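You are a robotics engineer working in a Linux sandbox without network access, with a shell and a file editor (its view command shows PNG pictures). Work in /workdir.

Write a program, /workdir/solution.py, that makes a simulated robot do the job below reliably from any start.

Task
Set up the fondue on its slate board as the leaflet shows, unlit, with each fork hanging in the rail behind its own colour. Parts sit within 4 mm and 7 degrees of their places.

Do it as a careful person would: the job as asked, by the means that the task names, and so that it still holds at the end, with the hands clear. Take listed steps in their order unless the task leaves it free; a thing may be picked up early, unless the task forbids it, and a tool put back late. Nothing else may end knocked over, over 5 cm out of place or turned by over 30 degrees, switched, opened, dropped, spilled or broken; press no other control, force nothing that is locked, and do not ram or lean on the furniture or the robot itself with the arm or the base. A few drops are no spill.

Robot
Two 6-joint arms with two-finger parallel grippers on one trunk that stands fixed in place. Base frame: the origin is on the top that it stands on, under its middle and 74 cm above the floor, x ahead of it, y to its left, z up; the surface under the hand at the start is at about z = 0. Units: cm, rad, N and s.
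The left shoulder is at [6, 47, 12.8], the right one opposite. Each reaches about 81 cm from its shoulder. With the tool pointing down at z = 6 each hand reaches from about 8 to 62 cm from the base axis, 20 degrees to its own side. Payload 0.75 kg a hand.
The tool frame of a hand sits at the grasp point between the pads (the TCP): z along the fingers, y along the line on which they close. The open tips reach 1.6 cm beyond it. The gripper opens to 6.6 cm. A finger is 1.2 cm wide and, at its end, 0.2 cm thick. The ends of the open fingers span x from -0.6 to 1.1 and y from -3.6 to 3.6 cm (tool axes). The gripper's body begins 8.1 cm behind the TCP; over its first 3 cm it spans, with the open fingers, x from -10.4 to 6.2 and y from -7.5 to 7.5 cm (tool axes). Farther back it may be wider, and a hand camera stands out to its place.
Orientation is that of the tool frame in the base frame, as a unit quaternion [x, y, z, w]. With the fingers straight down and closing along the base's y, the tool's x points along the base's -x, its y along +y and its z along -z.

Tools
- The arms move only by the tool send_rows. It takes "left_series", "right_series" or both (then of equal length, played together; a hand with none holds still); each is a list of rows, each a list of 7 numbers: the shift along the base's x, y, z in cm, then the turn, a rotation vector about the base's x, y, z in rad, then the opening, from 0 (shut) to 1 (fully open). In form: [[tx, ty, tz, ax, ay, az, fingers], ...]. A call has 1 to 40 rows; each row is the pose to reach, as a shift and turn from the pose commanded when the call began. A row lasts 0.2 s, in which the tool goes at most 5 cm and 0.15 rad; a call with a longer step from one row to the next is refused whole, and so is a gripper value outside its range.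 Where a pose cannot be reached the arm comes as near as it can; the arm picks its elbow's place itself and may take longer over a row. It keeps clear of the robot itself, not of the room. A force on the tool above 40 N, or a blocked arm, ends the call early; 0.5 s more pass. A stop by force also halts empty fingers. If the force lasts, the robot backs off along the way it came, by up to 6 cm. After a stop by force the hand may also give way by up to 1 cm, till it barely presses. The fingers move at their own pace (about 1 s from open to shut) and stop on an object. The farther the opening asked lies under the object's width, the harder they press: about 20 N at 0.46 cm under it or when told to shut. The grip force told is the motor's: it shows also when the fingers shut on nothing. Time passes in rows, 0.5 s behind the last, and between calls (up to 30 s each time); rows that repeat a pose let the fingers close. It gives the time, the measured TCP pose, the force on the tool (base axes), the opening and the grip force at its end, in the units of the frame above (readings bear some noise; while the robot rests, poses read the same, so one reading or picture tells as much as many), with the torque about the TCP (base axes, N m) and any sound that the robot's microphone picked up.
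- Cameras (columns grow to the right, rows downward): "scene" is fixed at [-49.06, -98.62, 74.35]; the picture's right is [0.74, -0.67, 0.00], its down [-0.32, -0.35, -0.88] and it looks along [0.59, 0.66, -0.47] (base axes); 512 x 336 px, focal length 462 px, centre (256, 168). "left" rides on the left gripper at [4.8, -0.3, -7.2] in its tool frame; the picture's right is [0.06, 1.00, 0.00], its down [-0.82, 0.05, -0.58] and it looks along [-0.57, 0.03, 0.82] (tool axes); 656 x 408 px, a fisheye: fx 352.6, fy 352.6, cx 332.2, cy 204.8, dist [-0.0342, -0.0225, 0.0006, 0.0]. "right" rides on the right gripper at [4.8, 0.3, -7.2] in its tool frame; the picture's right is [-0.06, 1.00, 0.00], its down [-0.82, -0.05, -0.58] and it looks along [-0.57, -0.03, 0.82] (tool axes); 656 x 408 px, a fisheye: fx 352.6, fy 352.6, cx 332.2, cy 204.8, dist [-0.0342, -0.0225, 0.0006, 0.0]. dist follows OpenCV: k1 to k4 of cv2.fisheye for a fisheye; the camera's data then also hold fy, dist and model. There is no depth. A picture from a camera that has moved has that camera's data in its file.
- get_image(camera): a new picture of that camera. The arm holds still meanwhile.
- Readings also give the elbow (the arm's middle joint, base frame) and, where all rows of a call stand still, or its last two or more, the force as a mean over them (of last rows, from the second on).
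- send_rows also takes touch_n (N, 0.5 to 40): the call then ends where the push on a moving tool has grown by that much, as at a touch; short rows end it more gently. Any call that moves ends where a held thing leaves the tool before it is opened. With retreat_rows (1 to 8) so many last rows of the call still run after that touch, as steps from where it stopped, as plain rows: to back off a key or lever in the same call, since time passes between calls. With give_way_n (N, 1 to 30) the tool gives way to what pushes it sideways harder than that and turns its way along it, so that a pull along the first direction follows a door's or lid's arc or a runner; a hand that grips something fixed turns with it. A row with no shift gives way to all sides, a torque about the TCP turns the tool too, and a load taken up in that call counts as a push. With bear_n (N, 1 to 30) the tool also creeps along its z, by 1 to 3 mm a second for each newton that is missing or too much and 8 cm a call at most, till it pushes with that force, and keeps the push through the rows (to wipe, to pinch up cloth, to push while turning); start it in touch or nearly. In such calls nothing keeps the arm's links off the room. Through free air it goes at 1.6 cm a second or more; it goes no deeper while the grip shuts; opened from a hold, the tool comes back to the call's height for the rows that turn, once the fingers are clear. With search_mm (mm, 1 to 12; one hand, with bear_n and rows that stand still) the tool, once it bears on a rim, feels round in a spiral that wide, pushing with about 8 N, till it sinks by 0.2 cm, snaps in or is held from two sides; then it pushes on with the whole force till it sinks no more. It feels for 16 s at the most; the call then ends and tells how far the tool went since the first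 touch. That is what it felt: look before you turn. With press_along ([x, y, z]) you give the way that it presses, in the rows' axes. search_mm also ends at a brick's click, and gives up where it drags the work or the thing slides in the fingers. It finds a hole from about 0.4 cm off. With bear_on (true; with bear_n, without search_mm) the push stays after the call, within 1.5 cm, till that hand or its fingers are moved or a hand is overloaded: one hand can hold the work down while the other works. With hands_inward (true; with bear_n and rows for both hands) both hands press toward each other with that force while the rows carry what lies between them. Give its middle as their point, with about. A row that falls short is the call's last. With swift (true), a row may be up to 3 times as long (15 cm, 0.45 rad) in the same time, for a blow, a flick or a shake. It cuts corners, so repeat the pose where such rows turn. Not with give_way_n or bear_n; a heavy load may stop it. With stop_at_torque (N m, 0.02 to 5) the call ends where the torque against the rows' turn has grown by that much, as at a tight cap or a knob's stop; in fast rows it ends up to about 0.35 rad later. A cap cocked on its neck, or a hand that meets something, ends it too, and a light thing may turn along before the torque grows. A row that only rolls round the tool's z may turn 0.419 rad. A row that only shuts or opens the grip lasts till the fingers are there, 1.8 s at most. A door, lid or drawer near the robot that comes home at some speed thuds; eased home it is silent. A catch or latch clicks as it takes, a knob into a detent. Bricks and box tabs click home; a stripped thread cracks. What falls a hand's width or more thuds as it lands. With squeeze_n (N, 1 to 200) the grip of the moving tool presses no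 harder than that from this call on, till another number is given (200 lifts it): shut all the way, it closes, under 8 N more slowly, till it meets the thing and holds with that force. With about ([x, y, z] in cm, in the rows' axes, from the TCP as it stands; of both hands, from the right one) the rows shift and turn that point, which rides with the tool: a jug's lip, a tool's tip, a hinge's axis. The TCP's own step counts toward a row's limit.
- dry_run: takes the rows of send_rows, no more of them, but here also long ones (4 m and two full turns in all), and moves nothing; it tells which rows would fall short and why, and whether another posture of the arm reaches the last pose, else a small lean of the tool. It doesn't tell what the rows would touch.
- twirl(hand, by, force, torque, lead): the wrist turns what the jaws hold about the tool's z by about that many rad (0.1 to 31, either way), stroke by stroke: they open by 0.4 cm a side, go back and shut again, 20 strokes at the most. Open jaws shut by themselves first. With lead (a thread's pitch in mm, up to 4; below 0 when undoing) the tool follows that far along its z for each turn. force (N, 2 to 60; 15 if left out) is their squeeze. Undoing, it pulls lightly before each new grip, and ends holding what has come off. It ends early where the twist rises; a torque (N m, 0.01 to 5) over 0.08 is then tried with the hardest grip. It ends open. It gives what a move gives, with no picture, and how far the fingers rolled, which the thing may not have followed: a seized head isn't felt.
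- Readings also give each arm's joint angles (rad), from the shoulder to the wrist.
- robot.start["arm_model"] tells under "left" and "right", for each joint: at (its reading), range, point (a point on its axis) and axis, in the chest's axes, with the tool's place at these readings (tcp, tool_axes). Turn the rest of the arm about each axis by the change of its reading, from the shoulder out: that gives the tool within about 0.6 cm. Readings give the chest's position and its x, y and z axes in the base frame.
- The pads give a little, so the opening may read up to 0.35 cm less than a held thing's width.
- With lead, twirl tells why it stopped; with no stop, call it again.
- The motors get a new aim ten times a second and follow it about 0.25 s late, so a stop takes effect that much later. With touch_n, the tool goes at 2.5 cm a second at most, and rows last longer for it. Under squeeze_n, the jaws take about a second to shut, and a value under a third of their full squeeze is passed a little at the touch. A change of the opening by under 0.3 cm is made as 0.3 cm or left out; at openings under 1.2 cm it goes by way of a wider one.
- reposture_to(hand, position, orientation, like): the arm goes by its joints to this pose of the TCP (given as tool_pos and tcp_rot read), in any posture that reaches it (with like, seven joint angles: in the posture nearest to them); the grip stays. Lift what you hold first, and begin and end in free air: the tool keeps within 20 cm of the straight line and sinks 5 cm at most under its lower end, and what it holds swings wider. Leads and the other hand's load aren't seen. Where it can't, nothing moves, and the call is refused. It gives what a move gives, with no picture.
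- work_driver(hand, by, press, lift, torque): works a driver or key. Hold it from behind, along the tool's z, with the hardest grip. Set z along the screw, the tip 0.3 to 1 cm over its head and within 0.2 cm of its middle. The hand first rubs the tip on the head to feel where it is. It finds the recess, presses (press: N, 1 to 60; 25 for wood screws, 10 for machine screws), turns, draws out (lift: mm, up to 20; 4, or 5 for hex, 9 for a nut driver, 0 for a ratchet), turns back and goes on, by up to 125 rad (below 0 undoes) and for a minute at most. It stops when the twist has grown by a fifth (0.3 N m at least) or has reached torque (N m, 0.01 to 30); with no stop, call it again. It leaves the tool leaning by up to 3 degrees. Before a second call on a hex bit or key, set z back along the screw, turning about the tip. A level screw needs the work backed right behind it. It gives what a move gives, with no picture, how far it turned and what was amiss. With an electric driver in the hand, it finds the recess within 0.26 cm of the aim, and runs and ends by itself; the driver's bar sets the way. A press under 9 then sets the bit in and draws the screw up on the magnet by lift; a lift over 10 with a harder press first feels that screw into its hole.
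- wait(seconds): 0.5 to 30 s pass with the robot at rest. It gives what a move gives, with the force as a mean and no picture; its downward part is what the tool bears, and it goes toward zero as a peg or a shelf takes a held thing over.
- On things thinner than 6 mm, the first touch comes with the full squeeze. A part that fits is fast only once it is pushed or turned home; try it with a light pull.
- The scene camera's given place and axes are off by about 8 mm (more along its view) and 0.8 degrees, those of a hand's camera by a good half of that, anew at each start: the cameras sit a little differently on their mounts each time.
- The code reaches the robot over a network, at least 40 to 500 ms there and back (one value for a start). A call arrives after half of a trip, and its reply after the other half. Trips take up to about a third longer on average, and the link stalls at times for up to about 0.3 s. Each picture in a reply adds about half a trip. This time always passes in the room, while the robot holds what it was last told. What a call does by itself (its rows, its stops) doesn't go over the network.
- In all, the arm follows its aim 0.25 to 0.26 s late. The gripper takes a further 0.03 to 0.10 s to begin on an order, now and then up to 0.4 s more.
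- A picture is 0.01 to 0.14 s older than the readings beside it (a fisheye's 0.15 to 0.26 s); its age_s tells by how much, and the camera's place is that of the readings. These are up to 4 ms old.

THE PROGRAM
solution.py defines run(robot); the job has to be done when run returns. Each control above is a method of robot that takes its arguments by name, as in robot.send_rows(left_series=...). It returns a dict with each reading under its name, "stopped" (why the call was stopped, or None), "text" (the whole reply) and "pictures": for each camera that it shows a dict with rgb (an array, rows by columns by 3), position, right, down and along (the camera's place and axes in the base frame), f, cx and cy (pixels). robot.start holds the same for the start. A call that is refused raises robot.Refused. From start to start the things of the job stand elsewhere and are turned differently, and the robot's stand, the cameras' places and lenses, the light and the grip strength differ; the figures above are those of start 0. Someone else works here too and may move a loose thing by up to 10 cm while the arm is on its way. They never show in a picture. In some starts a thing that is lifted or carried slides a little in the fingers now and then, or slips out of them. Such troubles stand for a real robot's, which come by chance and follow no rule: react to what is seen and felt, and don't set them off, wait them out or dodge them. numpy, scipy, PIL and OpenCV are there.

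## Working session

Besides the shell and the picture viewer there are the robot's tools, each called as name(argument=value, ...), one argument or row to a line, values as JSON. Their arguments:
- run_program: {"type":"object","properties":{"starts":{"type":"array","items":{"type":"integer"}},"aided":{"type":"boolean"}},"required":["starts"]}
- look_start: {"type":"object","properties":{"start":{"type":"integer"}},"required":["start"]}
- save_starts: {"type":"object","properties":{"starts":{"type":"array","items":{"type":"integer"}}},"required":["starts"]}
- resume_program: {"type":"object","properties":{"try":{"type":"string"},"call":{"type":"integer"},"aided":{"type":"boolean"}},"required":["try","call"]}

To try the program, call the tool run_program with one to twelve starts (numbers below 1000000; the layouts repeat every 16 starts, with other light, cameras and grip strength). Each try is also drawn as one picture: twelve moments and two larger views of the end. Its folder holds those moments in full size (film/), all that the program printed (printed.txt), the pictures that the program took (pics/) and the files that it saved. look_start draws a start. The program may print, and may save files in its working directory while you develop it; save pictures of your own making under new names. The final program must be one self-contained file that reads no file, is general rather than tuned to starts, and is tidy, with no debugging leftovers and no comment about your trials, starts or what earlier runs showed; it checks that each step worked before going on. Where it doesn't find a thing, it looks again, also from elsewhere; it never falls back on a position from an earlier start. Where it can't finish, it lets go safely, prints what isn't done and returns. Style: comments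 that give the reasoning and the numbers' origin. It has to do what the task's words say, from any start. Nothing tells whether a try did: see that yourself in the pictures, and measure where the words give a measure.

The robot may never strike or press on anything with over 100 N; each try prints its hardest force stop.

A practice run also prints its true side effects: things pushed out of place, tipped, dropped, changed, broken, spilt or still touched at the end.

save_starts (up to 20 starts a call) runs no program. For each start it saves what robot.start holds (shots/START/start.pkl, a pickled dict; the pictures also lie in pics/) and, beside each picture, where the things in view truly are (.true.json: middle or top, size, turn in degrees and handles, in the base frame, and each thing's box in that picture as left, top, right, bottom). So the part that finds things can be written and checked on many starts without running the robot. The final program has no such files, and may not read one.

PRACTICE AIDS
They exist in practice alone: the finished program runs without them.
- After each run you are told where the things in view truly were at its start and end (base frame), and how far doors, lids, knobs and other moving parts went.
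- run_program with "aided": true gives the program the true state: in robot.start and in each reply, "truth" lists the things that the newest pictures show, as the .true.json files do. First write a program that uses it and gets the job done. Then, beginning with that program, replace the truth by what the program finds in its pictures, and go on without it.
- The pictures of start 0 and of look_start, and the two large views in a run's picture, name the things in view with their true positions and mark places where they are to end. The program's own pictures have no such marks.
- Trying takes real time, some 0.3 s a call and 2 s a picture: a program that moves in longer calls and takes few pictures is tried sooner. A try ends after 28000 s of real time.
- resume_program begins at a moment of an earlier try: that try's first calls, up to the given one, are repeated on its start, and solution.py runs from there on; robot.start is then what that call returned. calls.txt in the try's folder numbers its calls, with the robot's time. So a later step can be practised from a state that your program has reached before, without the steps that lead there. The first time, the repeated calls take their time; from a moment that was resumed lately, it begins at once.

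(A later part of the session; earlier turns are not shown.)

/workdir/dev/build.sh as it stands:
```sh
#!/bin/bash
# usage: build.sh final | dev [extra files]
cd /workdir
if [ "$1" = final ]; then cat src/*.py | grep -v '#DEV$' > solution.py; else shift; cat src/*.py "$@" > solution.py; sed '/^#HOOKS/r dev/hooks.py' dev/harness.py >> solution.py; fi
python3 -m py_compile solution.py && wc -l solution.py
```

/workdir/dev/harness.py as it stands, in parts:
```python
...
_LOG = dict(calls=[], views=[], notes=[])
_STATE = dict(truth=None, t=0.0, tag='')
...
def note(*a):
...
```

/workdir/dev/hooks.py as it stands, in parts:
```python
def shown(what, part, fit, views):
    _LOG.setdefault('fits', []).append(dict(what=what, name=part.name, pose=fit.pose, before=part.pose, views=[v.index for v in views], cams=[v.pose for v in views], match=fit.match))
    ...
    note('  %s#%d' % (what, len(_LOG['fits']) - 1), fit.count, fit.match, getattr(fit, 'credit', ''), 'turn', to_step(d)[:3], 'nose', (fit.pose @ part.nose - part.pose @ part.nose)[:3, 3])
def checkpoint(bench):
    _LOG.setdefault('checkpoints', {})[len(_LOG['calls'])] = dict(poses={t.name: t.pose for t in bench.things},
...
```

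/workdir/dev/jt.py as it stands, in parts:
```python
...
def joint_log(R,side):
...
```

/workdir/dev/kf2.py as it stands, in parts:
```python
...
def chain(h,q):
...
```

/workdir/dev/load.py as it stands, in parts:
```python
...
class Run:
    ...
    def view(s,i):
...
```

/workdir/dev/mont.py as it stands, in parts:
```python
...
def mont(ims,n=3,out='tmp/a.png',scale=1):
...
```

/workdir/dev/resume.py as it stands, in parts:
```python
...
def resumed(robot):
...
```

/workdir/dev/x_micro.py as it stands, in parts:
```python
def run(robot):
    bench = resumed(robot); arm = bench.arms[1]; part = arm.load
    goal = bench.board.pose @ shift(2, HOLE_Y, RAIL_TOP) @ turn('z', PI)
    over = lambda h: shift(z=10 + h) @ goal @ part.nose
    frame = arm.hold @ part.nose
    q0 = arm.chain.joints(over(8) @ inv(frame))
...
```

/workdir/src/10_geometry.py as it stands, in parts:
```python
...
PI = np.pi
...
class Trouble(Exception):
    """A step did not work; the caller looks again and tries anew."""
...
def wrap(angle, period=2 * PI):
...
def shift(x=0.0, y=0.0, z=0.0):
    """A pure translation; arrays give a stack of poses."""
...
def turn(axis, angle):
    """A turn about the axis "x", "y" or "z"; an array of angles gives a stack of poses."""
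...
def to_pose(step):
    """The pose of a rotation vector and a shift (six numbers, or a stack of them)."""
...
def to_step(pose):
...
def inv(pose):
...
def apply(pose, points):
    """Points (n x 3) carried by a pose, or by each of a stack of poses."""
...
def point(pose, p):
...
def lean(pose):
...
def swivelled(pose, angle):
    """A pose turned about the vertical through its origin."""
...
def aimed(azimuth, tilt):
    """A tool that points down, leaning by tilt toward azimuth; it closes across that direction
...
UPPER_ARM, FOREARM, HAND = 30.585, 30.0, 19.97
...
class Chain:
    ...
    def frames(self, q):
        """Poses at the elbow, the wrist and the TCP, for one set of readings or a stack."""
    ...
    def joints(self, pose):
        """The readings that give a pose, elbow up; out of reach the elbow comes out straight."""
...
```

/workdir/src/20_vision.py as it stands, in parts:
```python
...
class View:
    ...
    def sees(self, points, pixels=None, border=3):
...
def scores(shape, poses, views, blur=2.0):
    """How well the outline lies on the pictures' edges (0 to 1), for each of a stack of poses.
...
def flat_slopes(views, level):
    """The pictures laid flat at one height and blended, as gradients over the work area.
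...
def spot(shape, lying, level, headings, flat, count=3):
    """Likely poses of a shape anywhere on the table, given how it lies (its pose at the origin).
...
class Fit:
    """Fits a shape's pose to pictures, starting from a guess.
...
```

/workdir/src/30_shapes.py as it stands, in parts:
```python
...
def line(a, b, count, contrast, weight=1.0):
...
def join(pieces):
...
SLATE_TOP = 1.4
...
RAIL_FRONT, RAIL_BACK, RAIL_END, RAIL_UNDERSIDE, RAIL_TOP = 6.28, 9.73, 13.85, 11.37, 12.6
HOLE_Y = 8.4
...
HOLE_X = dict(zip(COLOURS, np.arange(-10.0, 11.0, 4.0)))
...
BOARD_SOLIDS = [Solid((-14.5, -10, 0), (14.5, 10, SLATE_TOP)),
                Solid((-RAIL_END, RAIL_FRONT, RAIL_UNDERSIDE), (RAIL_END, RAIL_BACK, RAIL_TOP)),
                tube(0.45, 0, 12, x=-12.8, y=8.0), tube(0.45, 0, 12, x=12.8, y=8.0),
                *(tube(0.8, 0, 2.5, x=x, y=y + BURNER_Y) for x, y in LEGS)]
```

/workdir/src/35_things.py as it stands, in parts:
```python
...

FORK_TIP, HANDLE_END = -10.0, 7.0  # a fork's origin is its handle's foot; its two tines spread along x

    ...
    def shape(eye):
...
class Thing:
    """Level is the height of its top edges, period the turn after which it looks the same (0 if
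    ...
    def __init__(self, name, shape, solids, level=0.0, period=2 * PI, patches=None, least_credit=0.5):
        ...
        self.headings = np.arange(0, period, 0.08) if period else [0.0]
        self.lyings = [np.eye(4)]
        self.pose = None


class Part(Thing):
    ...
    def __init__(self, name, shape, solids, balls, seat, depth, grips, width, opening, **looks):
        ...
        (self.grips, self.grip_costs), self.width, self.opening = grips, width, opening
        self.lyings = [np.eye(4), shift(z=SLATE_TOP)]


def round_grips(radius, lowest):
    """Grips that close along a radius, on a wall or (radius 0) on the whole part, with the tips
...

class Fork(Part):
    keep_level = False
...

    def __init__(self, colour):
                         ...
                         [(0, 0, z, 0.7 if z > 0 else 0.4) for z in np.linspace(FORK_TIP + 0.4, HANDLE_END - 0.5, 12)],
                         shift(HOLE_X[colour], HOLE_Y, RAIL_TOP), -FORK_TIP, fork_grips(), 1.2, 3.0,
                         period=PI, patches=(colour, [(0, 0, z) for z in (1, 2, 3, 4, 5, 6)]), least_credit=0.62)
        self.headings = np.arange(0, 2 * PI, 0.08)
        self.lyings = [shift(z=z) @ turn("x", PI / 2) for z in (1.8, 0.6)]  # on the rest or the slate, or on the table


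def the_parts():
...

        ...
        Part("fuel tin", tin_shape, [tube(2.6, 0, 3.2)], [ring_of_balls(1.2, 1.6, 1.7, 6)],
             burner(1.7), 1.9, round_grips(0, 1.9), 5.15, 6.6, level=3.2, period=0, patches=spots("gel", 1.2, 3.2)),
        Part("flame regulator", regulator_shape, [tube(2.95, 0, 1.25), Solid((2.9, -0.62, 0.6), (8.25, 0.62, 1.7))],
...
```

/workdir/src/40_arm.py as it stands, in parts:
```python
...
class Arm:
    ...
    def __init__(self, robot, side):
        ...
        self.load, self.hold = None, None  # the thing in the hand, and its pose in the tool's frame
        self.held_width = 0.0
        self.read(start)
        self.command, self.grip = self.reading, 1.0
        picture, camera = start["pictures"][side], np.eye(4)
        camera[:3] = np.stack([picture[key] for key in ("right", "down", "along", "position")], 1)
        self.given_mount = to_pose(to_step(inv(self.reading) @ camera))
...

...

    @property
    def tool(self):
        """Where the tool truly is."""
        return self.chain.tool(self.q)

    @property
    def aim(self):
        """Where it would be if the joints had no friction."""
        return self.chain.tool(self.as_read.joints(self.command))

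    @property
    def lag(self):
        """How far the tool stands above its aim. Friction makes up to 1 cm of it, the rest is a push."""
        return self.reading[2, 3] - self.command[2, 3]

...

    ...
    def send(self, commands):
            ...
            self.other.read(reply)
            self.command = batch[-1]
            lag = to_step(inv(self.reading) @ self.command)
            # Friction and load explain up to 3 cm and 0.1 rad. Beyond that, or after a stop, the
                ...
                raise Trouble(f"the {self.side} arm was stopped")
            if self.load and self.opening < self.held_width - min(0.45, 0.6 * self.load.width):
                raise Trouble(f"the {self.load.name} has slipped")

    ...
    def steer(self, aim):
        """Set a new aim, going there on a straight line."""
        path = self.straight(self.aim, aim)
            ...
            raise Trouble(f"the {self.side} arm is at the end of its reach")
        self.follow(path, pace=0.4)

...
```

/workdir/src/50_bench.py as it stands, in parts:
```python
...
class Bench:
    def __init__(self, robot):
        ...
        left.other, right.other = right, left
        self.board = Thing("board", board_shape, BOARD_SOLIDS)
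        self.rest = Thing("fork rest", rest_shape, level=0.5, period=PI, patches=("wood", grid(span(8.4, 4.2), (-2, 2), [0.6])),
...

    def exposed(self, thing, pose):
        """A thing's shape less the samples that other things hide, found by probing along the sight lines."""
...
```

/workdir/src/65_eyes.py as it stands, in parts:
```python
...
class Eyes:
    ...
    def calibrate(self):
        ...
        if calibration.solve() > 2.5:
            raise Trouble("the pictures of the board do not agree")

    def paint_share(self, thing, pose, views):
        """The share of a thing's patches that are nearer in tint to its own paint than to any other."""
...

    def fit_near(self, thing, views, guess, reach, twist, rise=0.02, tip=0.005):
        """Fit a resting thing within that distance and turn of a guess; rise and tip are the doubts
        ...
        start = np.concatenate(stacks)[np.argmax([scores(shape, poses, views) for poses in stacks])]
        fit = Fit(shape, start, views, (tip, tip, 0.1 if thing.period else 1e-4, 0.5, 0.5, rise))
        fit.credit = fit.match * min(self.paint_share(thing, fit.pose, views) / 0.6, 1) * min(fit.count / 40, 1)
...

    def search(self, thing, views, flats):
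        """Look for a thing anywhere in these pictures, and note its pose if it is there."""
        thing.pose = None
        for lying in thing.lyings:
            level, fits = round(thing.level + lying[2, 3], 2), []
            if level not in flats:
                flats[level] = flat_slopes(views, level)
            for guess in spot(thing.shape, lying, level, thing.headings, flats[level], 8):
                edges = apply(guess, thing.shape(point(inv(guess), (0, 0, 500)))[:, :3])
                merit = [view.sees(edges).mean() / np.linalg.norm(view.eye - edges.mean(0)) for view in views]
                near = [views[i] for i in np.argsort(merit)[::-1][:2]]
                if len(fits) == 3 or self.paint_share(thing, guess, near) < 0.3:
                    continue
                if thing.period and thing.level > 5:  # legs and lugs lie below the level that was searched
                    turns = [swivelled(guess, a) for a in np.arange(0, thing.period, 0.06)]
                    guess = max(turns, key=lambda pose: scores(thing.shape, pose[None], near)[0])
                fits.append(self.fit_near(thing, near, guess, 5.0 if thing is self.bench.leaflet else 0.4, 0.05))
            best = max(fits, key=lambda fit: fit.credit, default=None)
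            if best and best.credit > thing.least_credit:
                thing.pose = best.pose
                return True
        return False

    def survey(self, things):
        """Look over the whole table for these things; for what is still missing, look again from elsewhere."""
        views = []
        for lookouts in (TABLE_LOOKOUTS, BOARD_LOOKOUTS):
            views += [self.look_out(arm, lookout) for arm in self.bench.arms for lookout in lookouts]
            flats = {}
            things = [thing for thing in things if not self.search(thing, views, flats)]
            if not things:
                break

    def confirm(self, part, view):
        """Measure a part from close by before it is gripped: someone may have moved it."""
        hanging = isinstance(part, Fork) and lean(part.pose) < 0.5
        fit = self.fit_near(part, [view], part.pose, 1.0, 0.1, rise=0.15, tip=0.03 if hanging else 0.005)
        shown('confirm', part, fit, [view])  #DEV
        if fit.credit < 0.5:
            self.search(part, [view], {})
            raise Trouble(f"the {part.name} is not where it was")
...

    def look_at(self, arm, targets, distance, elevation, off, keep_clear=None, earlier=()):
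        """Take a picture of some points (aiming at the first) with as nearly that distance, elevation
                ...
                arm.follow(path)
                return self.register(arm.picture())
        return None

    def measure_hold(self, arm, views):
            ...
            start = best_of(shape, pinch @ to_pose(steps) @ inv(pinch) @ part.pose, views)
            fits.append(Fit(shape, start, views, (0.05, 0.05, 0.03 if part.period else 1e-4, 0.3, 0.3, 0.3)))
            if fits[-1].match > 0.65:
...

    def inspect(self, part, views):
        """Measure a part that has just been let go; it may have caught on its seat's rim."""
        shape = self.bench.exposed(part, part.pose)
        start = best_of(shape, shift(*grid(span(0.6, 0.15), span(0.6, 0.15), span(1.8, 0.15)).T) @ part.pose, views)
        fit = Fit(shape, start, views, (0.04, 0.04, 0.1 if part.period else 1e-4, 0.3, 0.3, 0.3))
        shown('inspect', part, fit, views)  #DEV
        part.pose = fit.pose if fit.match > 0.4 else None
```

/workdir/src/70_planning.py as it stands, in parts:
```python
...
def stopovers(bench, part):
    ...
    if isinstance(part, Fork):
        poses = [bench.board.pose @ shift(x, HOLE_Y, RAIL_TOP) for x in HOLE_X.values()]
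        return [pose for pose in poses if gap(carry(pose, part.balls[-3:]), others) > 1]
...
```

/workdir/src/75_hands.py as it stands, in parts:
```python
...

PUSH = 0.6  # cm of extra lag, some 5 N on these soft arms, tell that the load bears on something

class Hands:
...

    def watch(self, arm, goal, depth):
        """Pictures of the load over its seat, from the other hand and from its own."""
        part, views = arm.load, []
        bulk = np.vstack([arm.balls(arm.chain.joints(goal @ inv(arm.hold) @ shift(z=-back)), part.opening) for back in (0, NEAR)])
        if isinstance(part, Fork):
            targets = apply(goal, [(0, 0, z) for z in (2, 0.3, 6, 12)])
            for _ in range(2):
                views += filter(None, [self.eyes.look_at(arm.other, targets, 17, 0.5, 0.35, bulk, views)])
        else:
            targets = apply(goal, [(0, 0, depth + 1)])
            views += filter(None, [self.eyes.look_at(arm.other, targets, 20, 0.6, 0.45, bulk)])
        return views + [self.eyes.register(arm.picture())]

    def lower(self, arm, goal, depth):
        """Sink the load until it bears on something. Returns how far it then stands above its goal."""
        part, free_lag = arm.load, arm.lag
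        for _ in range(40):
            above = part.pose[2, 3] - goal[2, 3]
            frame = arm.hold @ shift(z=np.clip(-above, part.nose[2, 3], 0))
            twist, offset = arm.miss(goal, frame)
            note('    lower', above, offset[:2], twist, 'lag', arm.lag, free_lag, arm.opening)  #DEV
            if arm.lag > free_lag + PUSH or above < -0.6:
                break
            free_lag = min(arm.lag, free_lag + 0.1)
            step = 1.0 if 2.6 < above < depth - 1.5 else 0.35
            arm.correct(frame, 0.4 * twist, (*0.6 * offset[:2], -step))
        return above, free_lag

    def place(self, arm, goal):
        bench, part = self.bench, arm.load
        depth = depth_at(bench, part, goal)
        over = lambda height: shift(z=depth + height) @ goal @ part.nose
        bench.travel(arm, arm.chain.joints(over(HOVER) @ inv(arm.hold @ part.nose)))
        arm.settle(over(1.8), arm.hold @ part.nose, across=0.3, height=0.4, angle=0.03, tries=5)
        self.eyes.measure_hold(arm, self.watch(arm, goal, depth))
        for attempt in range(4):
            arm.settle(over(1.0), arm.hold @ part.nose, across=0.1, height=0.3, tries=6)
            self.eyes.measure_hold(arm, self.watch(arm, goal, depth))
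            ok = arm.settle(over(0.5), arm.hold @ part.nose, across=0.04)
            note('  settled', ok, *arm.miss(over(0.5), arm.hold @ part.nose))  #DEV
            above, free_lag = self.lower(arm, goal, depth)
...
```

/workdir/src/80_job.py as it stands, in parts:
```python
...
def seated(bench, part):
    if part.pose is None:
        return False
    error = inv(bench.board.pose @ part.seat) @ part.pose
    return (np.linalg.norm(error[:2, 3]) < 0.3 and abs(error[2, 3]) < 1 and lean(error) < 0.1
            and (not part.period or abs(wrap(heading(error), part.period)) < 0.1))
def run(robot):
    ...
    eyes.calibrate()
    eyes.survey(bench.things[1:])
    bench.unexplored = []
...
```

```bash
cd /workdir && export OMP_NUM_THREADS=1 && cat > dev/t_fr.py <<'EOF'
exec(open('/workdir/dev/load.py').read())
def grav(a,q):
    def U(q):
        e,w,t=a.as_read.frames(q); return 1.0*e[2,3]+1.0*w[2,3]+0.9*point(t,(0,0,-11))[2]
    return np.array([(U(q+d*1e-4)-U(q))/1e-4 for d in np.eye(6)])/100
for d in sys.argv[1:]:
  R=Run(d)
  for side in('left','right'):
    a=R.bench.arms[side=='right']; a.read(R.L['start']); cmd=a.reading.copy(); hist=[a.q]; rows=[]
    for i,(n,kw,r) in enumerate(R.L['calls'][:300]):
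        if n=='send_rows' and side+'_series' in kw and isinstance(r,dict):
            S=np.array(kw[side+'_series']); c=to_pose(np.c_[S[:,3:6],0*S[:,:3]])@cmd; c[:,:3,3]=cmd[:3,3]+S[:,:3]; cmd=c[-1]
            hist+=list(a.as_read.joints(c)); a.read(r)
            if i+1<len(R.L['calls']) and R.L['calls'][i+1][0]=='get_image' and a.opening>2:
                H=np.array(hist[-12:]); play=H[0].copy()
                for h in H: play=np.clip(play,h-0.03,h+0.03)
                rows.append((hist[-1]-a.q,(H[-1]-play)/0.03,grav(a,a.q)))
    E,S,G=map(np.array,zip(*rows)); out=''
    for j in range(6):
        m=abs(S[:,j])>.99; s=S[m,j]; g=G[m,j]
        A=np.c_[s,g,s*abs(g)] if j in(1,2) else np.c_[s,g] if j in (3,4) else s[:,None]
        x=np.linalg.lstsq(A,E[m,j]*1000,rcond=None)[0]
        out+=f" | {' '.join(f'{v:.1f}' for v in x)} ({(A@x-E[m,j]*1000).std():.1f})"
    print(d[-8:],side[0],len(E),out)
print(abs(G).mean(0),abs(G).max(0))
EOF
python3 dev/t_fr.py runs/008_start* runs/010_start0; grep register runs/010_start0/notes.txt | cut -c1-100 | head -12
```

```text
8_start0 l 29  | -2.9 (11.1) | 16.2 9.0 -12.0 (15.1) | -11.6 -37.7 13.9 (20.8) | 8.7 -236.1 (20.9) | -1.0 1012.7 (25.4) | -2.7 (18.9)
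8_start0 r 20  | -2.8 (7.2) | 14.3 11.1 -7.3 (19.8) | -31.7 -18.5 52.6 (33.4) | -5.2 181.1 (7.8) | -0.5 692.5 (23.1) | -1.8 (6.8)
_start13 l 29  | -0.7 (8.9) | 5.3 9.8 3.1 (11.0) | -31.8 -31.8 71.8 (17.2) | 0.7 145.3 (17.1) | 8.6 -259.2 (20.3) | 2.0 (15.6)
_start13 r 20  | -2.1 (6.0) | 6.3 9.7 0.6 (12.4) | -24.8 -15.9 49.1 (20.3) | 7.9 -134.9 (16.6) | -7.3 538.3 (19.2) | -1.0 (11.4)
8_start8 l 26  | -1.3 (9.8) | 5.7 7.9 1.4 (17.5) | 29.9 -35.8 -54.0 (27.4) | 6.6 17.9 (14.6) | 12.4 -608.3 (20.1) | 1.2 (14.7)
8_start8 r 23  | -0.9 (6.5) | 14.9 8.9 -9.6 (14.4) | 21.2 -14.2 -39.7 (24.4) | 0.2 131.2 (10.6) | 6.3 332.9 (15.7) | 0.5 (10.9)
8_start9 l 30  | -1.4 (10.3) | 3.4 5.4 3.1 (14.8) | -10.6 -33.9 19.2 (27.6) | 9.1 21.8 (18.3) | 11.9 -138.8 (14.3) | -2.7 (17.2)
8_start9 r 17  | -1.5 (8.6) | 5.7 15.8 7.6 (9.9) | 47.8 -24.1 -76.0 (15.3) | -14.3 547.8 (11.6) | 13.5 -1.0 (13.6) | -0.9 (9.9)
0_start0 l 39  | 1.6 (10.8) | 13.1 15.8 -13.2 (10.8) | 209.5 -49.6 -380.5 (17.8) | 26.3 -349.4 (17.6) | -13.9 1054.7 (19.9) | 9.0 (20.5)
0_start0 r 25  | -1.4 (5.9) | 7.3 14.1 3.9 (10.7) | -4.2 -14.1 12.9 (16.4) | -0.8 -25.6 (9.9) | 0.0 672.4 (13.9) | 2.8 (5.3)
[0.   0.75 0.55 0.02 0.01 0.  ] [0.   1.28 0.6  0.07 0.04 0.  ]
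[140 v38 212s]   register 121 0.992 [0.001, 0.0, -0.001, -0.044, 0.017, -0.131]
[143 v39 216s]   register 331 0.891 [-0.0, -0.001, -0.0, -0.037, -0.014, -0.024]
[145 v40 217s]   register 0 0.0 [0.0, 0.0, 0.0, 0.0, -0.0, 0.0]
[150 v41 223s]   register 121 1.0 [0.001, 0.001, -0.001, -0.038, -0.022, -0.136]
[153 v42 228s]   register 330 0.87 [-0.001, -0.001, 0.0, 0.062, 0.024, 0.052]
[155 v43 228s]   register 0 0.0 [0.0, 0.0, 0.0, 0.0, -0.0, 0.0]
[179 v45 250s]   register 121 0.95 [-0.001, -0.001, -0.001, 0.051, 0.05, -0.016]
[182 v46 254s]   register 333 0.886 [0.0, -0.0, -0.0, -0.043, 0.03, -0.027]
[184 v47 255s]   register 0 0.0 [0.0, 0.0, 0.0, 0.0, -0.0, 0.0]
[200 v49 270s]   register 119 0.924 [-0.0, -0.001, 0.0, 0.064, 0.077, -0.026]
[203 v50 274s]   register 333 0.871 [0.0, 0.0, -0.001, -0.051, -0.005, -0.025]
[205 v51 275s]   register 0 0.0 [0.0, 0.0, 0.0, 0.0, -0.0, 0.0]
```

```bash
cd /workdir && export OMP_NUM_THREADS=1 && cat > dev/t_fr.py <<'EOF'
__name__='x'
exec(open('/workdir/dev/jt.py').read())
def grav(a,q):
    def U(q):
        e,w,t=a.as_read.frames(q); return 1.0*e[2,3]+1.0*w[2,3]+0.9*point(t,(0,0,-11))[2]
    return np.array([(U(q+d*1e-4)-U(q))/1e-4 for d in np.eye(6)])/100
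for d in sys.argv[1:]:
  R=Run(d)
  for side in('left','right'):
    a=R.bench.arms[side=='right']; J=list(joint_log(R,side).values())
    rows=[(c-q,q-p[1],grav(a,q),c-p[0]) for p,(c,q,n,F) in zip(J,J[1:]) if n<=4]
    E,D,G,C=map(np.array,zip(*rows)); out=''
    for j in range(6):
        m=(abs(D[:,j])>.008)&(C[:,j]*np.sign(D[:,j])>.008); s=np.sign(D[m,j]); g=G[m,j]
        A=np.c_[s,g,s*abs(g)] if j==1 else np.c_[s,g] if j in (2,3,4) else s[:,None]
        x=np.linalg.lstsq(A,E[m,j]*1000,rcond=None)[0]
        out+=f" | n{m.sum()} {' '.join(f'{v:.1f}' for v in x)} ({(A@x-E[m,j]*1000).std():.1f})"
    print(d[-8:],side[0],out)
EOF
python3 dev/t_fr.py runs/010_start0
```

```text
0_start0 l  | n11 15.3 (9.4) | n20 18.1 5.2 -16.8 (21.0) | n33 7.4 -54.8 (37.5) | n12 -5.1 346.2 (15.1) | n34 13.5 -3274.9 (29.5) | n11 -13.5 (12.6)
0_start0 r  | n43 3.4 (5.4) | n131 11.0 2.8 4.2 (6.3) | n250 4.9 40.4 (9.7) | n140 3.8 -145.7 (5.0) | n132 5.3 252.0 (7.5) | n247 -0.5 (6.1)
```

```bash
cd /workdir && export OMP_NUM_THREADS=1 && python3 - <<'EOF'
__name__='x'
exec(open('/workdir/dev/jt.py').read())
R=Run('runs/010_start0'); J=list(joint_log(R,'right').values())[:400]
im=np.full((6*110,1250,3),255,'u1')
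for j in range(6):
    y0=55+110*j; cv2.line(im,(0,y0),(1250,y0),(180,180,180))
    for s in(-20,20): cv2.line(im,(0,y0+int(s*1.3)),(1250,y0+int(s*1.3)),(230,230,230))
    for i,(c,q,n,F) in enumerate(J):
        d=q[j]-J[i-1][1][j]
        cv2.circle(im,(10+3*i,int(y0-1300*(c-q)[j])),3 if n>4 else 1,(255,0,0) if d>.003 else (0,0,255) if d<-.003 else (0,0,0),-1)
mont([im],1)
EOF
```

```text
(no output)
```

View /workdir/tmp/a.png

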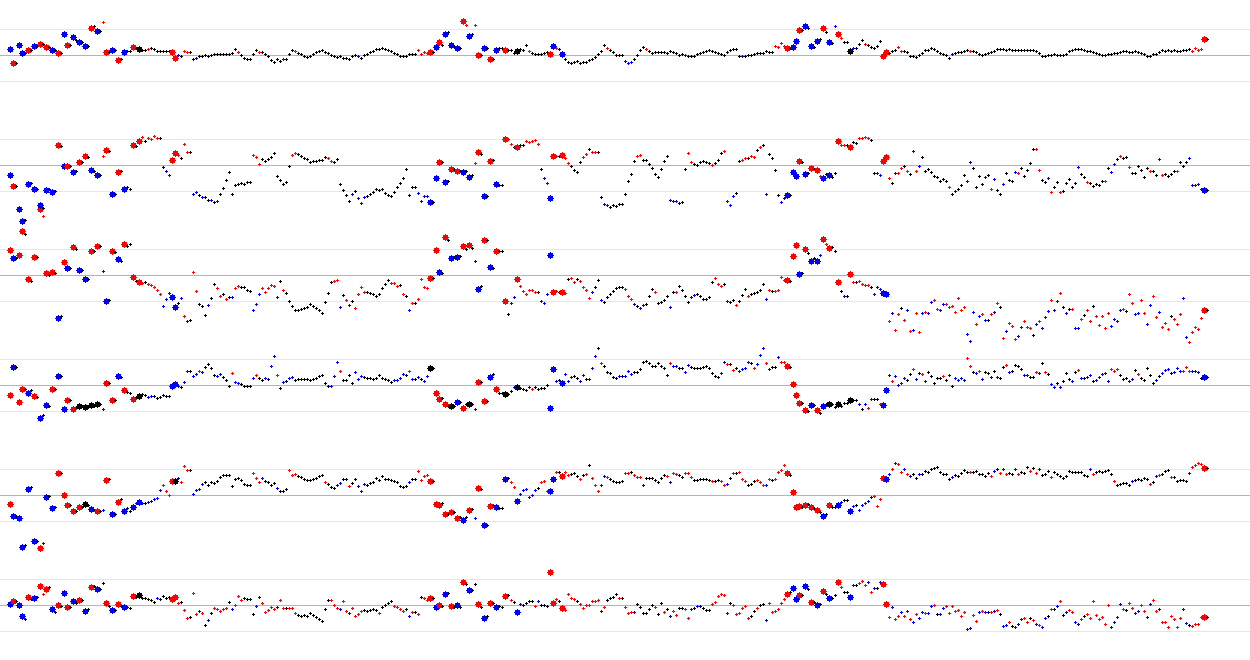

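```bash
cd /workdir && export OMP_NUM_THREADS=1 && cat > dev/t_fr.py <<'EOF'
exec(open('/workdir/dev/load.py').read())
def grav(a,q):
    def U(q):
        e,w,t=a.as_read.frames(q); return 1.0*e[2,3]+1.0*w[2,3]+0.9*point(t,(0,0,-11))[2]
    return np.array([(U(q+d*1e-4)-U(q))/1e-4 for d in np.eye(6)])/100
for d in sys.argv[1:]:
  R=Run(d)
  for side in('left','right'):
    a=R.bench.arms[side=='right']; a.read(R.L['start']); cmd=a.reading.copy(); hist=[a.q]; rows=[]; r0=to_step(aimed(0.,0.)@inv(cmd))[:3]
    for i,(n,kw,r) in enumerate(R.L['calls'][:300]):
        if n=='send_rows' and side+'_series' in kw and isinstance(r,dict):
            S=np.array(kw[side+'_series']); c=to_pose(np.c_[S[:,3:6],0*S[:,:3]])@cmd; c[:,:3,3]=cmd[:3,3]+S[:,:3]; cmd=c[-1]
            hist+=list(a.as_read.joints(c)); a.read(r)
            if i+1<len(R.L['calls']) and R.L['calls'][i+1][0]=='get_image' and a.opening>2:
                H=np.array(hist[-12:]); play=H[0].copy()
                for h in H: play=np.clip(play,h-0.03,h+0.03)
                rows.append((cmd,a.q,(H[-1]-play)/0.03,grav(a,a.q)))
    C,Q,S,G=map(np.array,zip(*rows))
    def res(x):
        c=to_pose([*x[:3],0,0,0])@C; c[:,:3,3]=C[:,:3,3]+x[3:6]
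        return ((a.as_read.joints(c)-Q)*1000-S*x[6:12]-G*[0,x[12],x[13],0,0,0]-S*abs(G)*[0,x[14],0,0,0,0])*(abs(S)>.99)
    x=least_squares(lambda x:res(x).ravel(),np.zeros(15)).x
    print(d[-8:],side[0],'rot',(x[:3]*1000).round(),(r0*1000).round(),'pos',x[3:6].round(1),'fr',x[6:12].round(1),'sag',x[12:14].round(),'f2g',x[14].round(),'res',res(x).std(0).round(1))
EOF
python3 dev/t_fr.py runs/008_start* runs/010_start0
```

```text
8_start0 l rot [-2. 13. -0.] [-14. -10.   4.] pos [0.1 0.2 0.6] fr [-2.4  6.2  0.8  0.4 -4.  -3.5] sag [ 9. 12.] f2g 1.0 res [ 8.6 10.6 15.3 17.3 15.7 15.5]
8_start0 r rot [ 12.   2. -22.] [  4. -12.  -8.] pos [0.4 0.  0.6] fr [-6.4 -2.2  9.7 -3.8  0.1 -2.4] sag [ 5. 43.] f2g 18.0 res [ 7.7 10.7 16.9  9.9 14.8 11.5]
_start13 l rot [-4.  5.  2.] [-12.  -8.   4.] pos [0.  0.3 0.8] fr [ 0.4  3.7 10.6  0.5  6.   1.2] sag [18.  8.] f2g 8.0 res [ 7.4  8.2 12.2 13.8 14.9 12. ]
_start13 r rot [ -4.  -2. -10.] [  8. -14.  -6.] pos [ 0.4 -0.3  0.3] fr [-7.   2.6  3.8  5.4  0.2 -1.9] sag [10.  3.] f2g 5.0 res [ 4.7 10.4 17.2 14.  15.7  8.4]
8_start8 l rot [-6.  1.  7.] [-14. -10.   6.] pos [0.2 0.5 0.9] fr [-2.2  0.9  4.1  4.8  2.5 -1.8] sag [17.  5.] f2g 10.0 res [ 7.9 12.  18.5 11.1 15.2 10.4]
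8_start8 r rot [ 7. -6.  1.] [ 6. -8. -4.] pos [0.2 0.2 0.5] fr [-1.6  0.9 10.5  2.1  7.9 -0.4] sag [ 5. 38.] f2g 11.0 res [ 7.7  9.1 15.6  9.2 10.5 10. ]
8_start9 l rot [-2. -0.  0.] [-12. -10.   4.] pos [ 0.2 -0.1  0.6] fr [-2.3 -5.9  5.2  5.6  8.2 -3.4] sag [ 5. 22.] f2g 19.0 res [ 9.7  9.6 18.3 15.3 12.6 13.9]
8_start9 r rot [-1.  9. -4.] [ 12. -10.  -6.] pos [-0.  -0.2  0.2] fr [-0.9  3.8  7.  -4.6  9.5 -1.1] sag [17. -9.] f2g 10.0 res [ 6.3  9.6 15.1 11.6 11.9  8.1]
0_start0 l rot [-4. 13. -3.] [-14. -10.   4.] pos [0.2 0.2 0.5] fr [-2.4  4.4  5.1  3.2 -0.1  4.1] sag [ 7. 12.] f2g 3.0 res [ 6.9  9.4 14.1 10.3 12.9  9.5]
0_start0 r rot [12. -1. -3.] [  4. -12.  -8.] pos [0.1 0.1 0.6] fr [-0.6  1.8  9.7  0.3  4.3  1.2] sag [10. 35.] f2g 13.0 res [ 4.   8.7 12.5  6.7 11.7  4.1]
```

```bash
cd /workdir && cat > dev/ed.py <<'EOF'
import glob
def path(n): return glob.glob(f'/workdir/src/{n}_*.py')[0] if isinstance(n,int) else '/workdir/'+n
def sub(n,a,b):
    f=path(n); s=open(f).read(); assert s.count(a)==1,(f,a,s.count(a)); open(f,'w').write(s.replace(a,b))
def between(n,a,b,new):
    f=path(n); s=open(f).read(); assert s.count(a)==1,(f,a,s.count(a)); i=s.index(a); j=s.index(b,i+1) if b else len(s); open(f,'w').write(s[:i]+new+s[j:])
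EOF
python3 - <<'EOF'
exec(open('/workdir/dev/ed.py').read())
# ---- arm: friction lead
sub(40,"""        self.command, self.grip = self.reading, 1.0
""","""        self.command, self.grip = self.reading, 1.0
        self.slack = np.zeros(6)  # how far each joint is reckoned to stick behind its command
""")
between(40,"    @property\n    def aim(self):","    @property\n    def lag",'''    @property
    def aim(self):
        """Where it has been sent, the joints' sticking allowed for."""
        return self.chain.tool(self.as_read.joints(self.command) - self.slack)

    @property
    def friction(self):
        """How far a joint's command has to lead before it moves: three quarters of what slow moves
        show, so that making up for it never overshoots. The shoulder's grows with its load."""
        reach = np.linalg.norm((point(self.reading, (0, 0, -HAND)) - self.as_read.shoulder)[:2])
        return np.array([0.0018, 0.002 + 0.00018 * reach, 0.005, 0.0015, 0.002, 0.0005])

''')
sub(40,"""            self.command = batch[-1]
""","""            for step in np.diff(self.as_read.joints(np.concatenate([self.command[None], batch])), axis=0):
                self.slack = np.clip(self.slack + step, -self.friction, self.friction)
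            self.command = batch[-1]
""")
sub(40,'''"""Set a new aim, going there on a straight line."""''','''"""Go to a new aim on a straight line; joints that have to turn back get their lead at once."""''')
sub(40,"        self.follow(path, pace=0.4)","""        way = path[-1] - path[0]
        lead = self.slack + np.minimum(abs(way) / 0.003, 1) * (np.sign(way) * self.friction - self.slack)
        self.follow(path[1:] + lead, pace=0.5)""")
sub(40,"        self.held_width = 0.0\n","        self.held_width = 0.0             # the opening when it was gripped\n")
sub(40,"""                raise Trouble(f"the {self.load.name} has slipped")""","""                part, self.load = self.load, None
                part.pose, part.lost = None, True
                raise Trouble(f"the {part.name} has slipped out")""")
sub(40,"self.opening < self.held_width - min(0.45, 0.6 * self.load.width)","self.opening < 0.4 * self.held_width")
# ---- shapes / things
sub(30,"FORK_TIP, HANDLE_END = -10.0, 7.0","FORK_TIP, HANDLE_END = -9.9, 7.0")
sub(35,"        self.lyings = [np.eye(4)]\n        self.pose = None\n","        self.lyings, self.niches = [np.eye(4)], []  # how it may lie anywhere, and its special places on the board\n        self.pose, self.lost = None, True\n")
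sub(35,"        self.lyings = [np.eye(4), shift(z=SLATE_TOP)]\n","        self.lyings, self.niches = [np.eye(4), shift(z=SLATE_TOP)], [seat]\n")
sub(35,"shift(HOLE_X[colour], HOLE_Y, RAIL_TOP), -FORK_TIP,","HANGING[colour], -FORK_TIP - 0.25,")
sub(35,"class Fork(Part):","HANGING = {colour: shift(x, HOLE_Y, RAIL_TOP + 0.2) for colour, x in HOLE_X.items()}  # the ferrule stands 2 mm proud\n\n\nclass Fork(Part):")
sub(35,"        self.headings = np.arange(0, 2 * PI, 0.08)\n","        self.headings, self.niches = np.arange(0, 2 * PI, 0.08), list(HANGING.values())\n")
sub(35,"round_grips(0, 1.9)","round_grips(0, 2.15)")
sub(50,'Thing("board", board_shape, BOARD_SOLIDS)','Thing("board", board_shape, BOARD_SOLIDS, level=RAIL_TOP)')
sub(50,"    def exposed(self",'''    def put(self, thing, pose):
        """Note where a thing has been found. What is on the board moves with it."""
        if thing is self.board:
            for part in self.parts:
                if part.pose is not None and not self.holder(part) and (abs(point(inv(thing.pose), part.pose[:3, 3])[:2]) < (14.5, 10)).all():
                    part.pose = pose @ inv(thing.pose) @ part.pose
        thing.pose, thing.lost = pose, False

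    def holder(self, part):
        return next((arm for arm in self.arms if arm.load is part), None)

    def exposed(self''')
# ---- eyes
between(65,"    def search(self","    def look_at(",'''    def search(self, thing, views, flats):
        """Look for a thing in its niches, then anywhere in these pictures, and note its pose if it is there."""
        for lying in [None, *thing.lyings]:
            if lying is None:
                guesses = [self.bench.board.pose @ niche for niche in thing.niches]
            else:
                level = round(thing.level + lying[2, 3], 2)
                if level not in flats:
                    flats[level] = flat_slopes(views, level)
                guesses = spot(thing.shape, lying, level, thing.headings, flats[level], 8)
            fits = []
            for guess in guesses:
                edges = apply(guess, thing.shape(point(inv(guess), (0, 0, 500)))[:, :3])
                merit = [view.sees(edges).mean() / np.linalg.norm(view.eye - edges.mean(0)) for view in views]
                near = [views[i] for i in np.argsort(merit)[::-1][:2]]
                if len(fits) == 3 or self.paint_share(thing, guess, near) < 0.3:
                    continue
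                if thing.period and 1 < thing.level < RAIL_TOP:  # handle, legs and lugs lie off the level that was searched
                    turns = [swivelled(guess, a) for a in np.arange(0, thing.period, 0.06)]
                    guess = max(turns, key=lambda pose: scores(thing.shape, pose[None], near)[0])
                fits.append(self.fit_near(thing, near, guess, 5.0 if thing is self.bench.leaflet else 0.4, 0.05))
                fits[-1].views = near  #DEV
            best = max(fits, key=lambda fit: fit.credit, default=None)
            if best: shown('search ' + thing.name, thing, best, best.views, quiet=best.credit > thing.least_credit + 0.1 and len(_LOG['views']) < 40 and lying is not None or best.credit < thing.least_credit - 0.15)  #DEV
            if best and best.credit > thing.least_credit:
                return self.bench.put(thing, best.pose)

    def survey(self):
        """Look over the whole table for the things that are lost; for what stays so, look again from elsewhere."""
        views = []
        for lookouts in (TABLE_LOOKOUTS, BOARD_LOOKOUTS):
            lost, flats = [thing for thing in self.bench.things if thing.lost], {}
            if lost:
                views += [self.look_out(arm, lookout) for arm in self.bench.arms if not arm.load for lookout in lookouts]
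            for thing in lost:
                self.search(thing, views, flats)

    def confirm(self, part, view):
        """Measure a part from close by before it is gripped: someone may have moved it."""
        if isinstance(part, Fork) and lean(part.pose) < 0.5:
            fit = self.fit_near(part, [view], part.pose, 0.3, 0.0, rise=0.1, tip=0.02, turning=0.01)
        else:
            fit = self.fit_near(part, [view], part.pose, 1.0, 0.1, rise=0.05)
        shown('confirm', part, fit, [view])  #DEV
        if fit.credit < 0.5:
            part.lost = True
            raise Trouble(f"the {part.name} is not where it was")
        part.pose = fit.pose

    def register(self, view):
        """Correct a picture's pose by the board in it, which takes out the calibration's last
        millimetres. Returns a list with the picture, or an empty one if it shows too little of the board."""
        board = self.bench.board
        fit = Fit(self.bench.exposed(board, board.pose), board.pose, [view], (0.005,) * 3 + (0.2,) * 3)
        if fit.count >= 60 and (fit.match < 0.7 or np.linalg.norm((fit.pose - board.pose)[:3, 3]) > 0.3): shown('register', board, fit, [view])  #DEV
        if fit.count < 60:
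            return []
        if fit.match < 0.5 or np.linalg.norm((fit.pose - board.pose)[:2, 3]) > 0.7:
            board.lost = True
            raise Trouble("the board is not where it was")
        view.place(board.pose @ inv(fit.pose) @ view.pose)
        return [view]

''')
sub(65,"rise=0.02, tip=0.005):","rise=0.02, tip=0.005, turning=0.1):")
sub(65,"(tip, tip, 0.1 if thing.period else 1e-4, 0.5, 0.5, rise)","(tip, tip, turning if thing.period else 1e-4, 0.5, 0.5, rise)")
sub(65,"""                return self.register(arm.picture())
        return None""","""                return self.register(arm.picture())
        return []""")
sub(65,"""            raise Trouble("the pictures of the board do not agree")
""","""            raise Trouble("the pictures of the board do not agree")
        self.bench.board.lost = False
""")
sub(65,"""        part = arm.load
        shape, pinch""","""        part = arm.load
        if not views:
            raise Trouble(f"there is no clear view of the {part.name}")
        shape, pinch""")
sub(65,"(0.05, 0.05, 0.03 if part.period else 1e-4, 0.3, 0.3, 0.3)","(0.05, 0.05, part.heading_doubt, 0.3, 0.3, 0.3)")
between(65,"    def inspect(",None,'''    def inspect(self, part, views):
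        """Measure a part that has been let go; it may have caught on its seat's rim."""
        fit = Fit(self.bench.exposed(part, part.pose), part.pose, views, (0.03, 0.03, part.heading_doubt, 0.2, 0.2, 0.2))
        shown('inspect', part, fit, views)  #DEV
        part.pose, part.lost = fit.pose, fit.match < 0.45


''')
sub(35,"        self.lyings, self.niches = [np.eye(4), shift(z=SLATE_TOP)], [seat]\n","        self.lyings, self.niches = [np.eye(4), shift(z=SLATE_TOP)], [seat]\n        self.heading_doubt = 0.08 if self.period else 1e-4\n")
sub(35,"        self.headings, self.niches = np.arange","        self.heading_doubt = 0.01  # the pads square the handle better than pictures can tell\n        self.headings, self.niches = np.arange")
sub(70,"[bench.board.pose @ shift(x, HOLE_Y, RAIL_TOP) for x in HOLE_X.values()]","[bench.board.pose @ niche for niche in part.niches]")
between(75,"    def watch(",None,'''    def watch(self, arm, goal, depth):
        """Pictures of the load over its seat from two sides. A fork's tines are out of its own hand's sight."""
        part, eyes = arm.load, self.eyes
        bulk = np.vstack([arm.balls(arm.chain.joints(goal @ inv(arm.hold) @ shift(z=-back)), part.opening) for back in (0, NEAR)])
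        if isinstance(part, Fork):
            targets = apply(goal, [(0, 0, z) for z in (2, 0.3, 6, 12)])
            views = eyes.look_at(arm.other, targets, 17, 0.55, 0.35, bulk)
            return views + eyes.look_at(arm.other, targets, 17, 0.55, 0.35, bulk, views)
        return eyes.look_at(arm.other, apply(goal, [(0, 0, depth + 1)]), 20, 0.6, 0.45, bulk) + eyes.register(arm.picture())

    def lower(self, arm, goal, depth):
        """Sink the load until it bears on something, then take the push off again. The force readings
        drown in the joints' friction, so a touch is told by the steps that the load fails to follow."""
        part, owed = arm.load, 0.0
        free = arm.aim @ inv(arm.tool)
        for _ in range(50):
            above = part.pose[2, 3] - goal[2, 3]
            threading = 2.4 < above < depth - 1.6  # only a fork's thin shaft is in the hole
            frame = arm.hold @ shift(z=np.clip(-above, max(part.nose[2, 3], -depth), 0))
            twist, offset = arm.miss(goal, frame)
            note('    lower', above, offset[:2], twist, 'lag', arm.lag, 'owed', owed, arm.opening)  #DEV
            if owed > (2.0 if threading else PUSH) or above < -0.7:
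                break
            step = 0.9 if threading else 0.3
            arm.correct(frame, 0.4 * twist * (owed < 0.2), (*0.5 * offset[:2], -step))
            sunk = above - (part.pose[2, 3] - goal[2, 3])
            owed = owed + step - sunk if sunk < 0.4 * step else 0.0
            if not owed:
                free = arm.aim @ inv(arm.tool)
        arm.steer(free @ arm.tool)
        return above

    def place(self, arm, goal):
        bench, part = self.bench, arm.load
        depth = depth_at(bench, part, goal)
        over = lambda height: shift(z=depth + height) @ goal @ part.nose
        bench.travel(arm, arm.chain.joints(over(HOVER) @ inv(arm.hold @ part.nose)))
        for attempt in range(8):
            arm.settle(over(1.2), arm.hold @ part.nose, across=0.2, height=0.4, angle=0.03, tries=5)
            before = part.pose @ part.nose
            self.eyes.measure_hold(arm, self.watch(arm, goal, depth))
            if np.linalg.norm((part.pose @ part.nose - before)[:3, 3]) > 0.8:
                continue
            ok = arm.settle(over(0.35), arm.hold @ part.nose, across=0.05, height=0.15, tries=8)
            note('  settled', ok, *arm.miss(over(0.35), arm.hold @ part.nose))  #DEV
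            above = self.lower(arm, goal, depth)
            note('  lowered', above, part.pose[2, 3] - goal[2, 3], truly(part))  #DEV
            if above < min(0.5 * depth, 1.8) or not depth:
                break
            arm.other.picture()  #DEV
            arm.glide(arm.tool, shift(z=depth + 1 - above) @ arm.tool, 1 + int(depth - above))
        else:
            raise Trouble(f"the {part.name} does not go in")
        arm.load = None
        arm.set_opening(part.opening)
        tool = arm.tool
        arm.glide(tool, tool @ shift(z=-NEAR), 4)
        arm.glide(tool @ shift(z=-NEAR), tool @ shift(z=-FAR), 1)
        self.eyes.inspect(part, [view for a in bench.arms for view in self.eyes.register(a.picture())])
        note('  placed', to_step(inv(goal) @ part.pose), truly(part))  #DEV


''')
sub(75,"PUSH = 0.6 ","PUSH = 0.7 ")
sub(80,"    eyes.survey(bench.things[1:])","    eyes.survey()")
sub(80,"""                if part.pose is None:
                    eyes.survey([part])
                if part.pose is None:
""","""                eyes.survey()
                if part.lost or seated(bench, part):
""")
sub(80,"""    if part.pose is None:
        return False""","""    if part.lost:
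        return False""")
between('dev/hooks.py',"def shown(","def checkpoint",'''def shown(what, part, fit, views, quiet=False):
    _LOG.setdefault('fits', []).append(dict(what=what, name=part.name, pose=fit.pose, before=part.pose, views=[v.index for v in views], cams=[v.pose for v in views], match=fit.match,
        poses={t.name: t.pose for t in _STATE['bench'].things}, board=_STATE['bench'].board.pose, credit=getattr(fit, 'credit', None), count=fit.count))
    before = fit.pose if part.pose is None else part.pose; nose = getattr(part, 'nose', np.eye(4))
    if not quiet: note('  %s#%d' % (what, len(_LOG['fits']) - 1), fit.count, round(fit.match, 2), round(getattr(fit, 'credit', 0), 2) or '', 'turn', to_step(fit.pose @ inv(before))[:3].round(2), 'nose', (fit.pose @ nose - before @ nose)[:3, 3].round(2))
_bench_init = Bench.__init__
def _logged_bench(self, robot):
    _bench_init(self, robot); _STATE['bench'] = self
Bench.__init__ = _logged_bench
def truly(part):
    T = _STATE['truth'] or []
    B = [t for t in T if t['name'] == 'fondue board']; P = [t for t in T if t['name'] == ('fondue fork' if isinstance(part, Fork) else part.name)]
    if not B or not P or part.pose is None: return ''
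    t = min(P, key=lambda t: np.linalg.norm(t['centre'] - part.pose[:3, 3])); b = shift(*B[0]['centre'][:2]) @ turn('z', np.radians(B[0]['yaw']))
    return 'TRUE %s %.0f' % (point(inv(b), t['centre']).round(2).tolist(), np.degrees(wrap(np.radians(t['yaw'] - B[0]['yaw']))))
''')
EOF
cat > dev/x_work.py <<'EOF'
def run(robot):
    bench = resumed(robot); eyes = Eyes(bench); work(bench, eyes, Hands(bench, eyes))
EOF
python3 dev/resume.py runs/010_start0 118; dev/build.sh dev tmp/resume.py dev/x_work.py
```

```text
1714 solution.pyTraceback (most recent call last):
  File "<stdin>", line 35, in <module>
  File "<string>", line 4, in sub
AssertionError: ('/workdir/src/30_shapes.py', 'FORK_TIP, HANDLE_END = -10.0, 7.0', 0)
```

resume_program(
  try="010_start0",
  call=118,
  aided=true,
)

```text
start 0: the program ran to its end; ended at 1380 s after 1221 calls; force stops 0; side effects: none; picture: runs/013_start0/film.png
truly, at the start (base frame, cm): fondue board middle [41.3, 3.6, 6.3], turned -89.0 degrees; burner holder middle [13.3, 4.3, 1.1], turned -38.0 degrees; fuel tin middle [25.7, 3.4, 1.6], turned 113.0 degrees; flame regulator middle [22.5, -9.7, 0.9], turned -116.0 degrees; pot stand middle [36.6, 27.4, 3.5], turned -95.0 degrees; fondue pot middle [54.8, 33.8, 3.6], turned -109.0 degrees; splash guard middle [27.8, 49.7, 1.1], turned 148.0 degrees; fondue fork middle [34.3, -33.7, 1.8], turned -89.0 degrees; fondue fork middle [34.0, -21.1, 1.8], turned -89.0 degrees; fondue fork middle [34.5, -42.1, 1.8], turned -89.0 degrees; fondue fork middle [34.1, -25.3, 1.8], turned -89.0 degrees; fondue fork middle [34.4, -37.9, 1.8], turned -89.0 degrees; fondue fork middle [34.2, -29.5, 1.8], turned -89.0 degrees; fork rest middle [35.6, -31.5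, 0.8], turned -89.0 degrees
truly, at the end (base frame, cm): fondue board middle [41.3, 3.6, 6.3], turned -89.0 degrees; burner holder middle [39.1, 3.6, 2.5], turned 144.0 degrees; flame regulator middle [36.5, 3.5, 5.0], turned -178.0 degrees; pot stand middle [39.0, 3.5, 4.9], turned 151.0 degrees; fondue pot middle [38.9, 3.5, 11.3], turned -90.0 degrees; splash guard middle [38.9, 3.4, 15.2], turned -61.0 degrees; fondue fork middle [49.5, 13.8, 11.3], turned -88.0 degrees; fondue fork middle [49.6, 9.8, 11.3], turned -87.0 degrees; fondue fork middle [49.7, 5.8, 11.3], turned -86.0 degrees; fondue fork middle [49.8, 1.8, 11.3], turned -89.0 degrees; fondue fork middle [49.8, -2.2, 11.3], turned -91.0 degrees; fondue fork middle [53.1, -7.4, 1.4], turned -19.0 degrees; fork rest middle [35.6, -31.5, 0.8], turned -89.0 degrees; leaflet middle [70.8, -31.1, 13.3], turned -83.0 degrees
```

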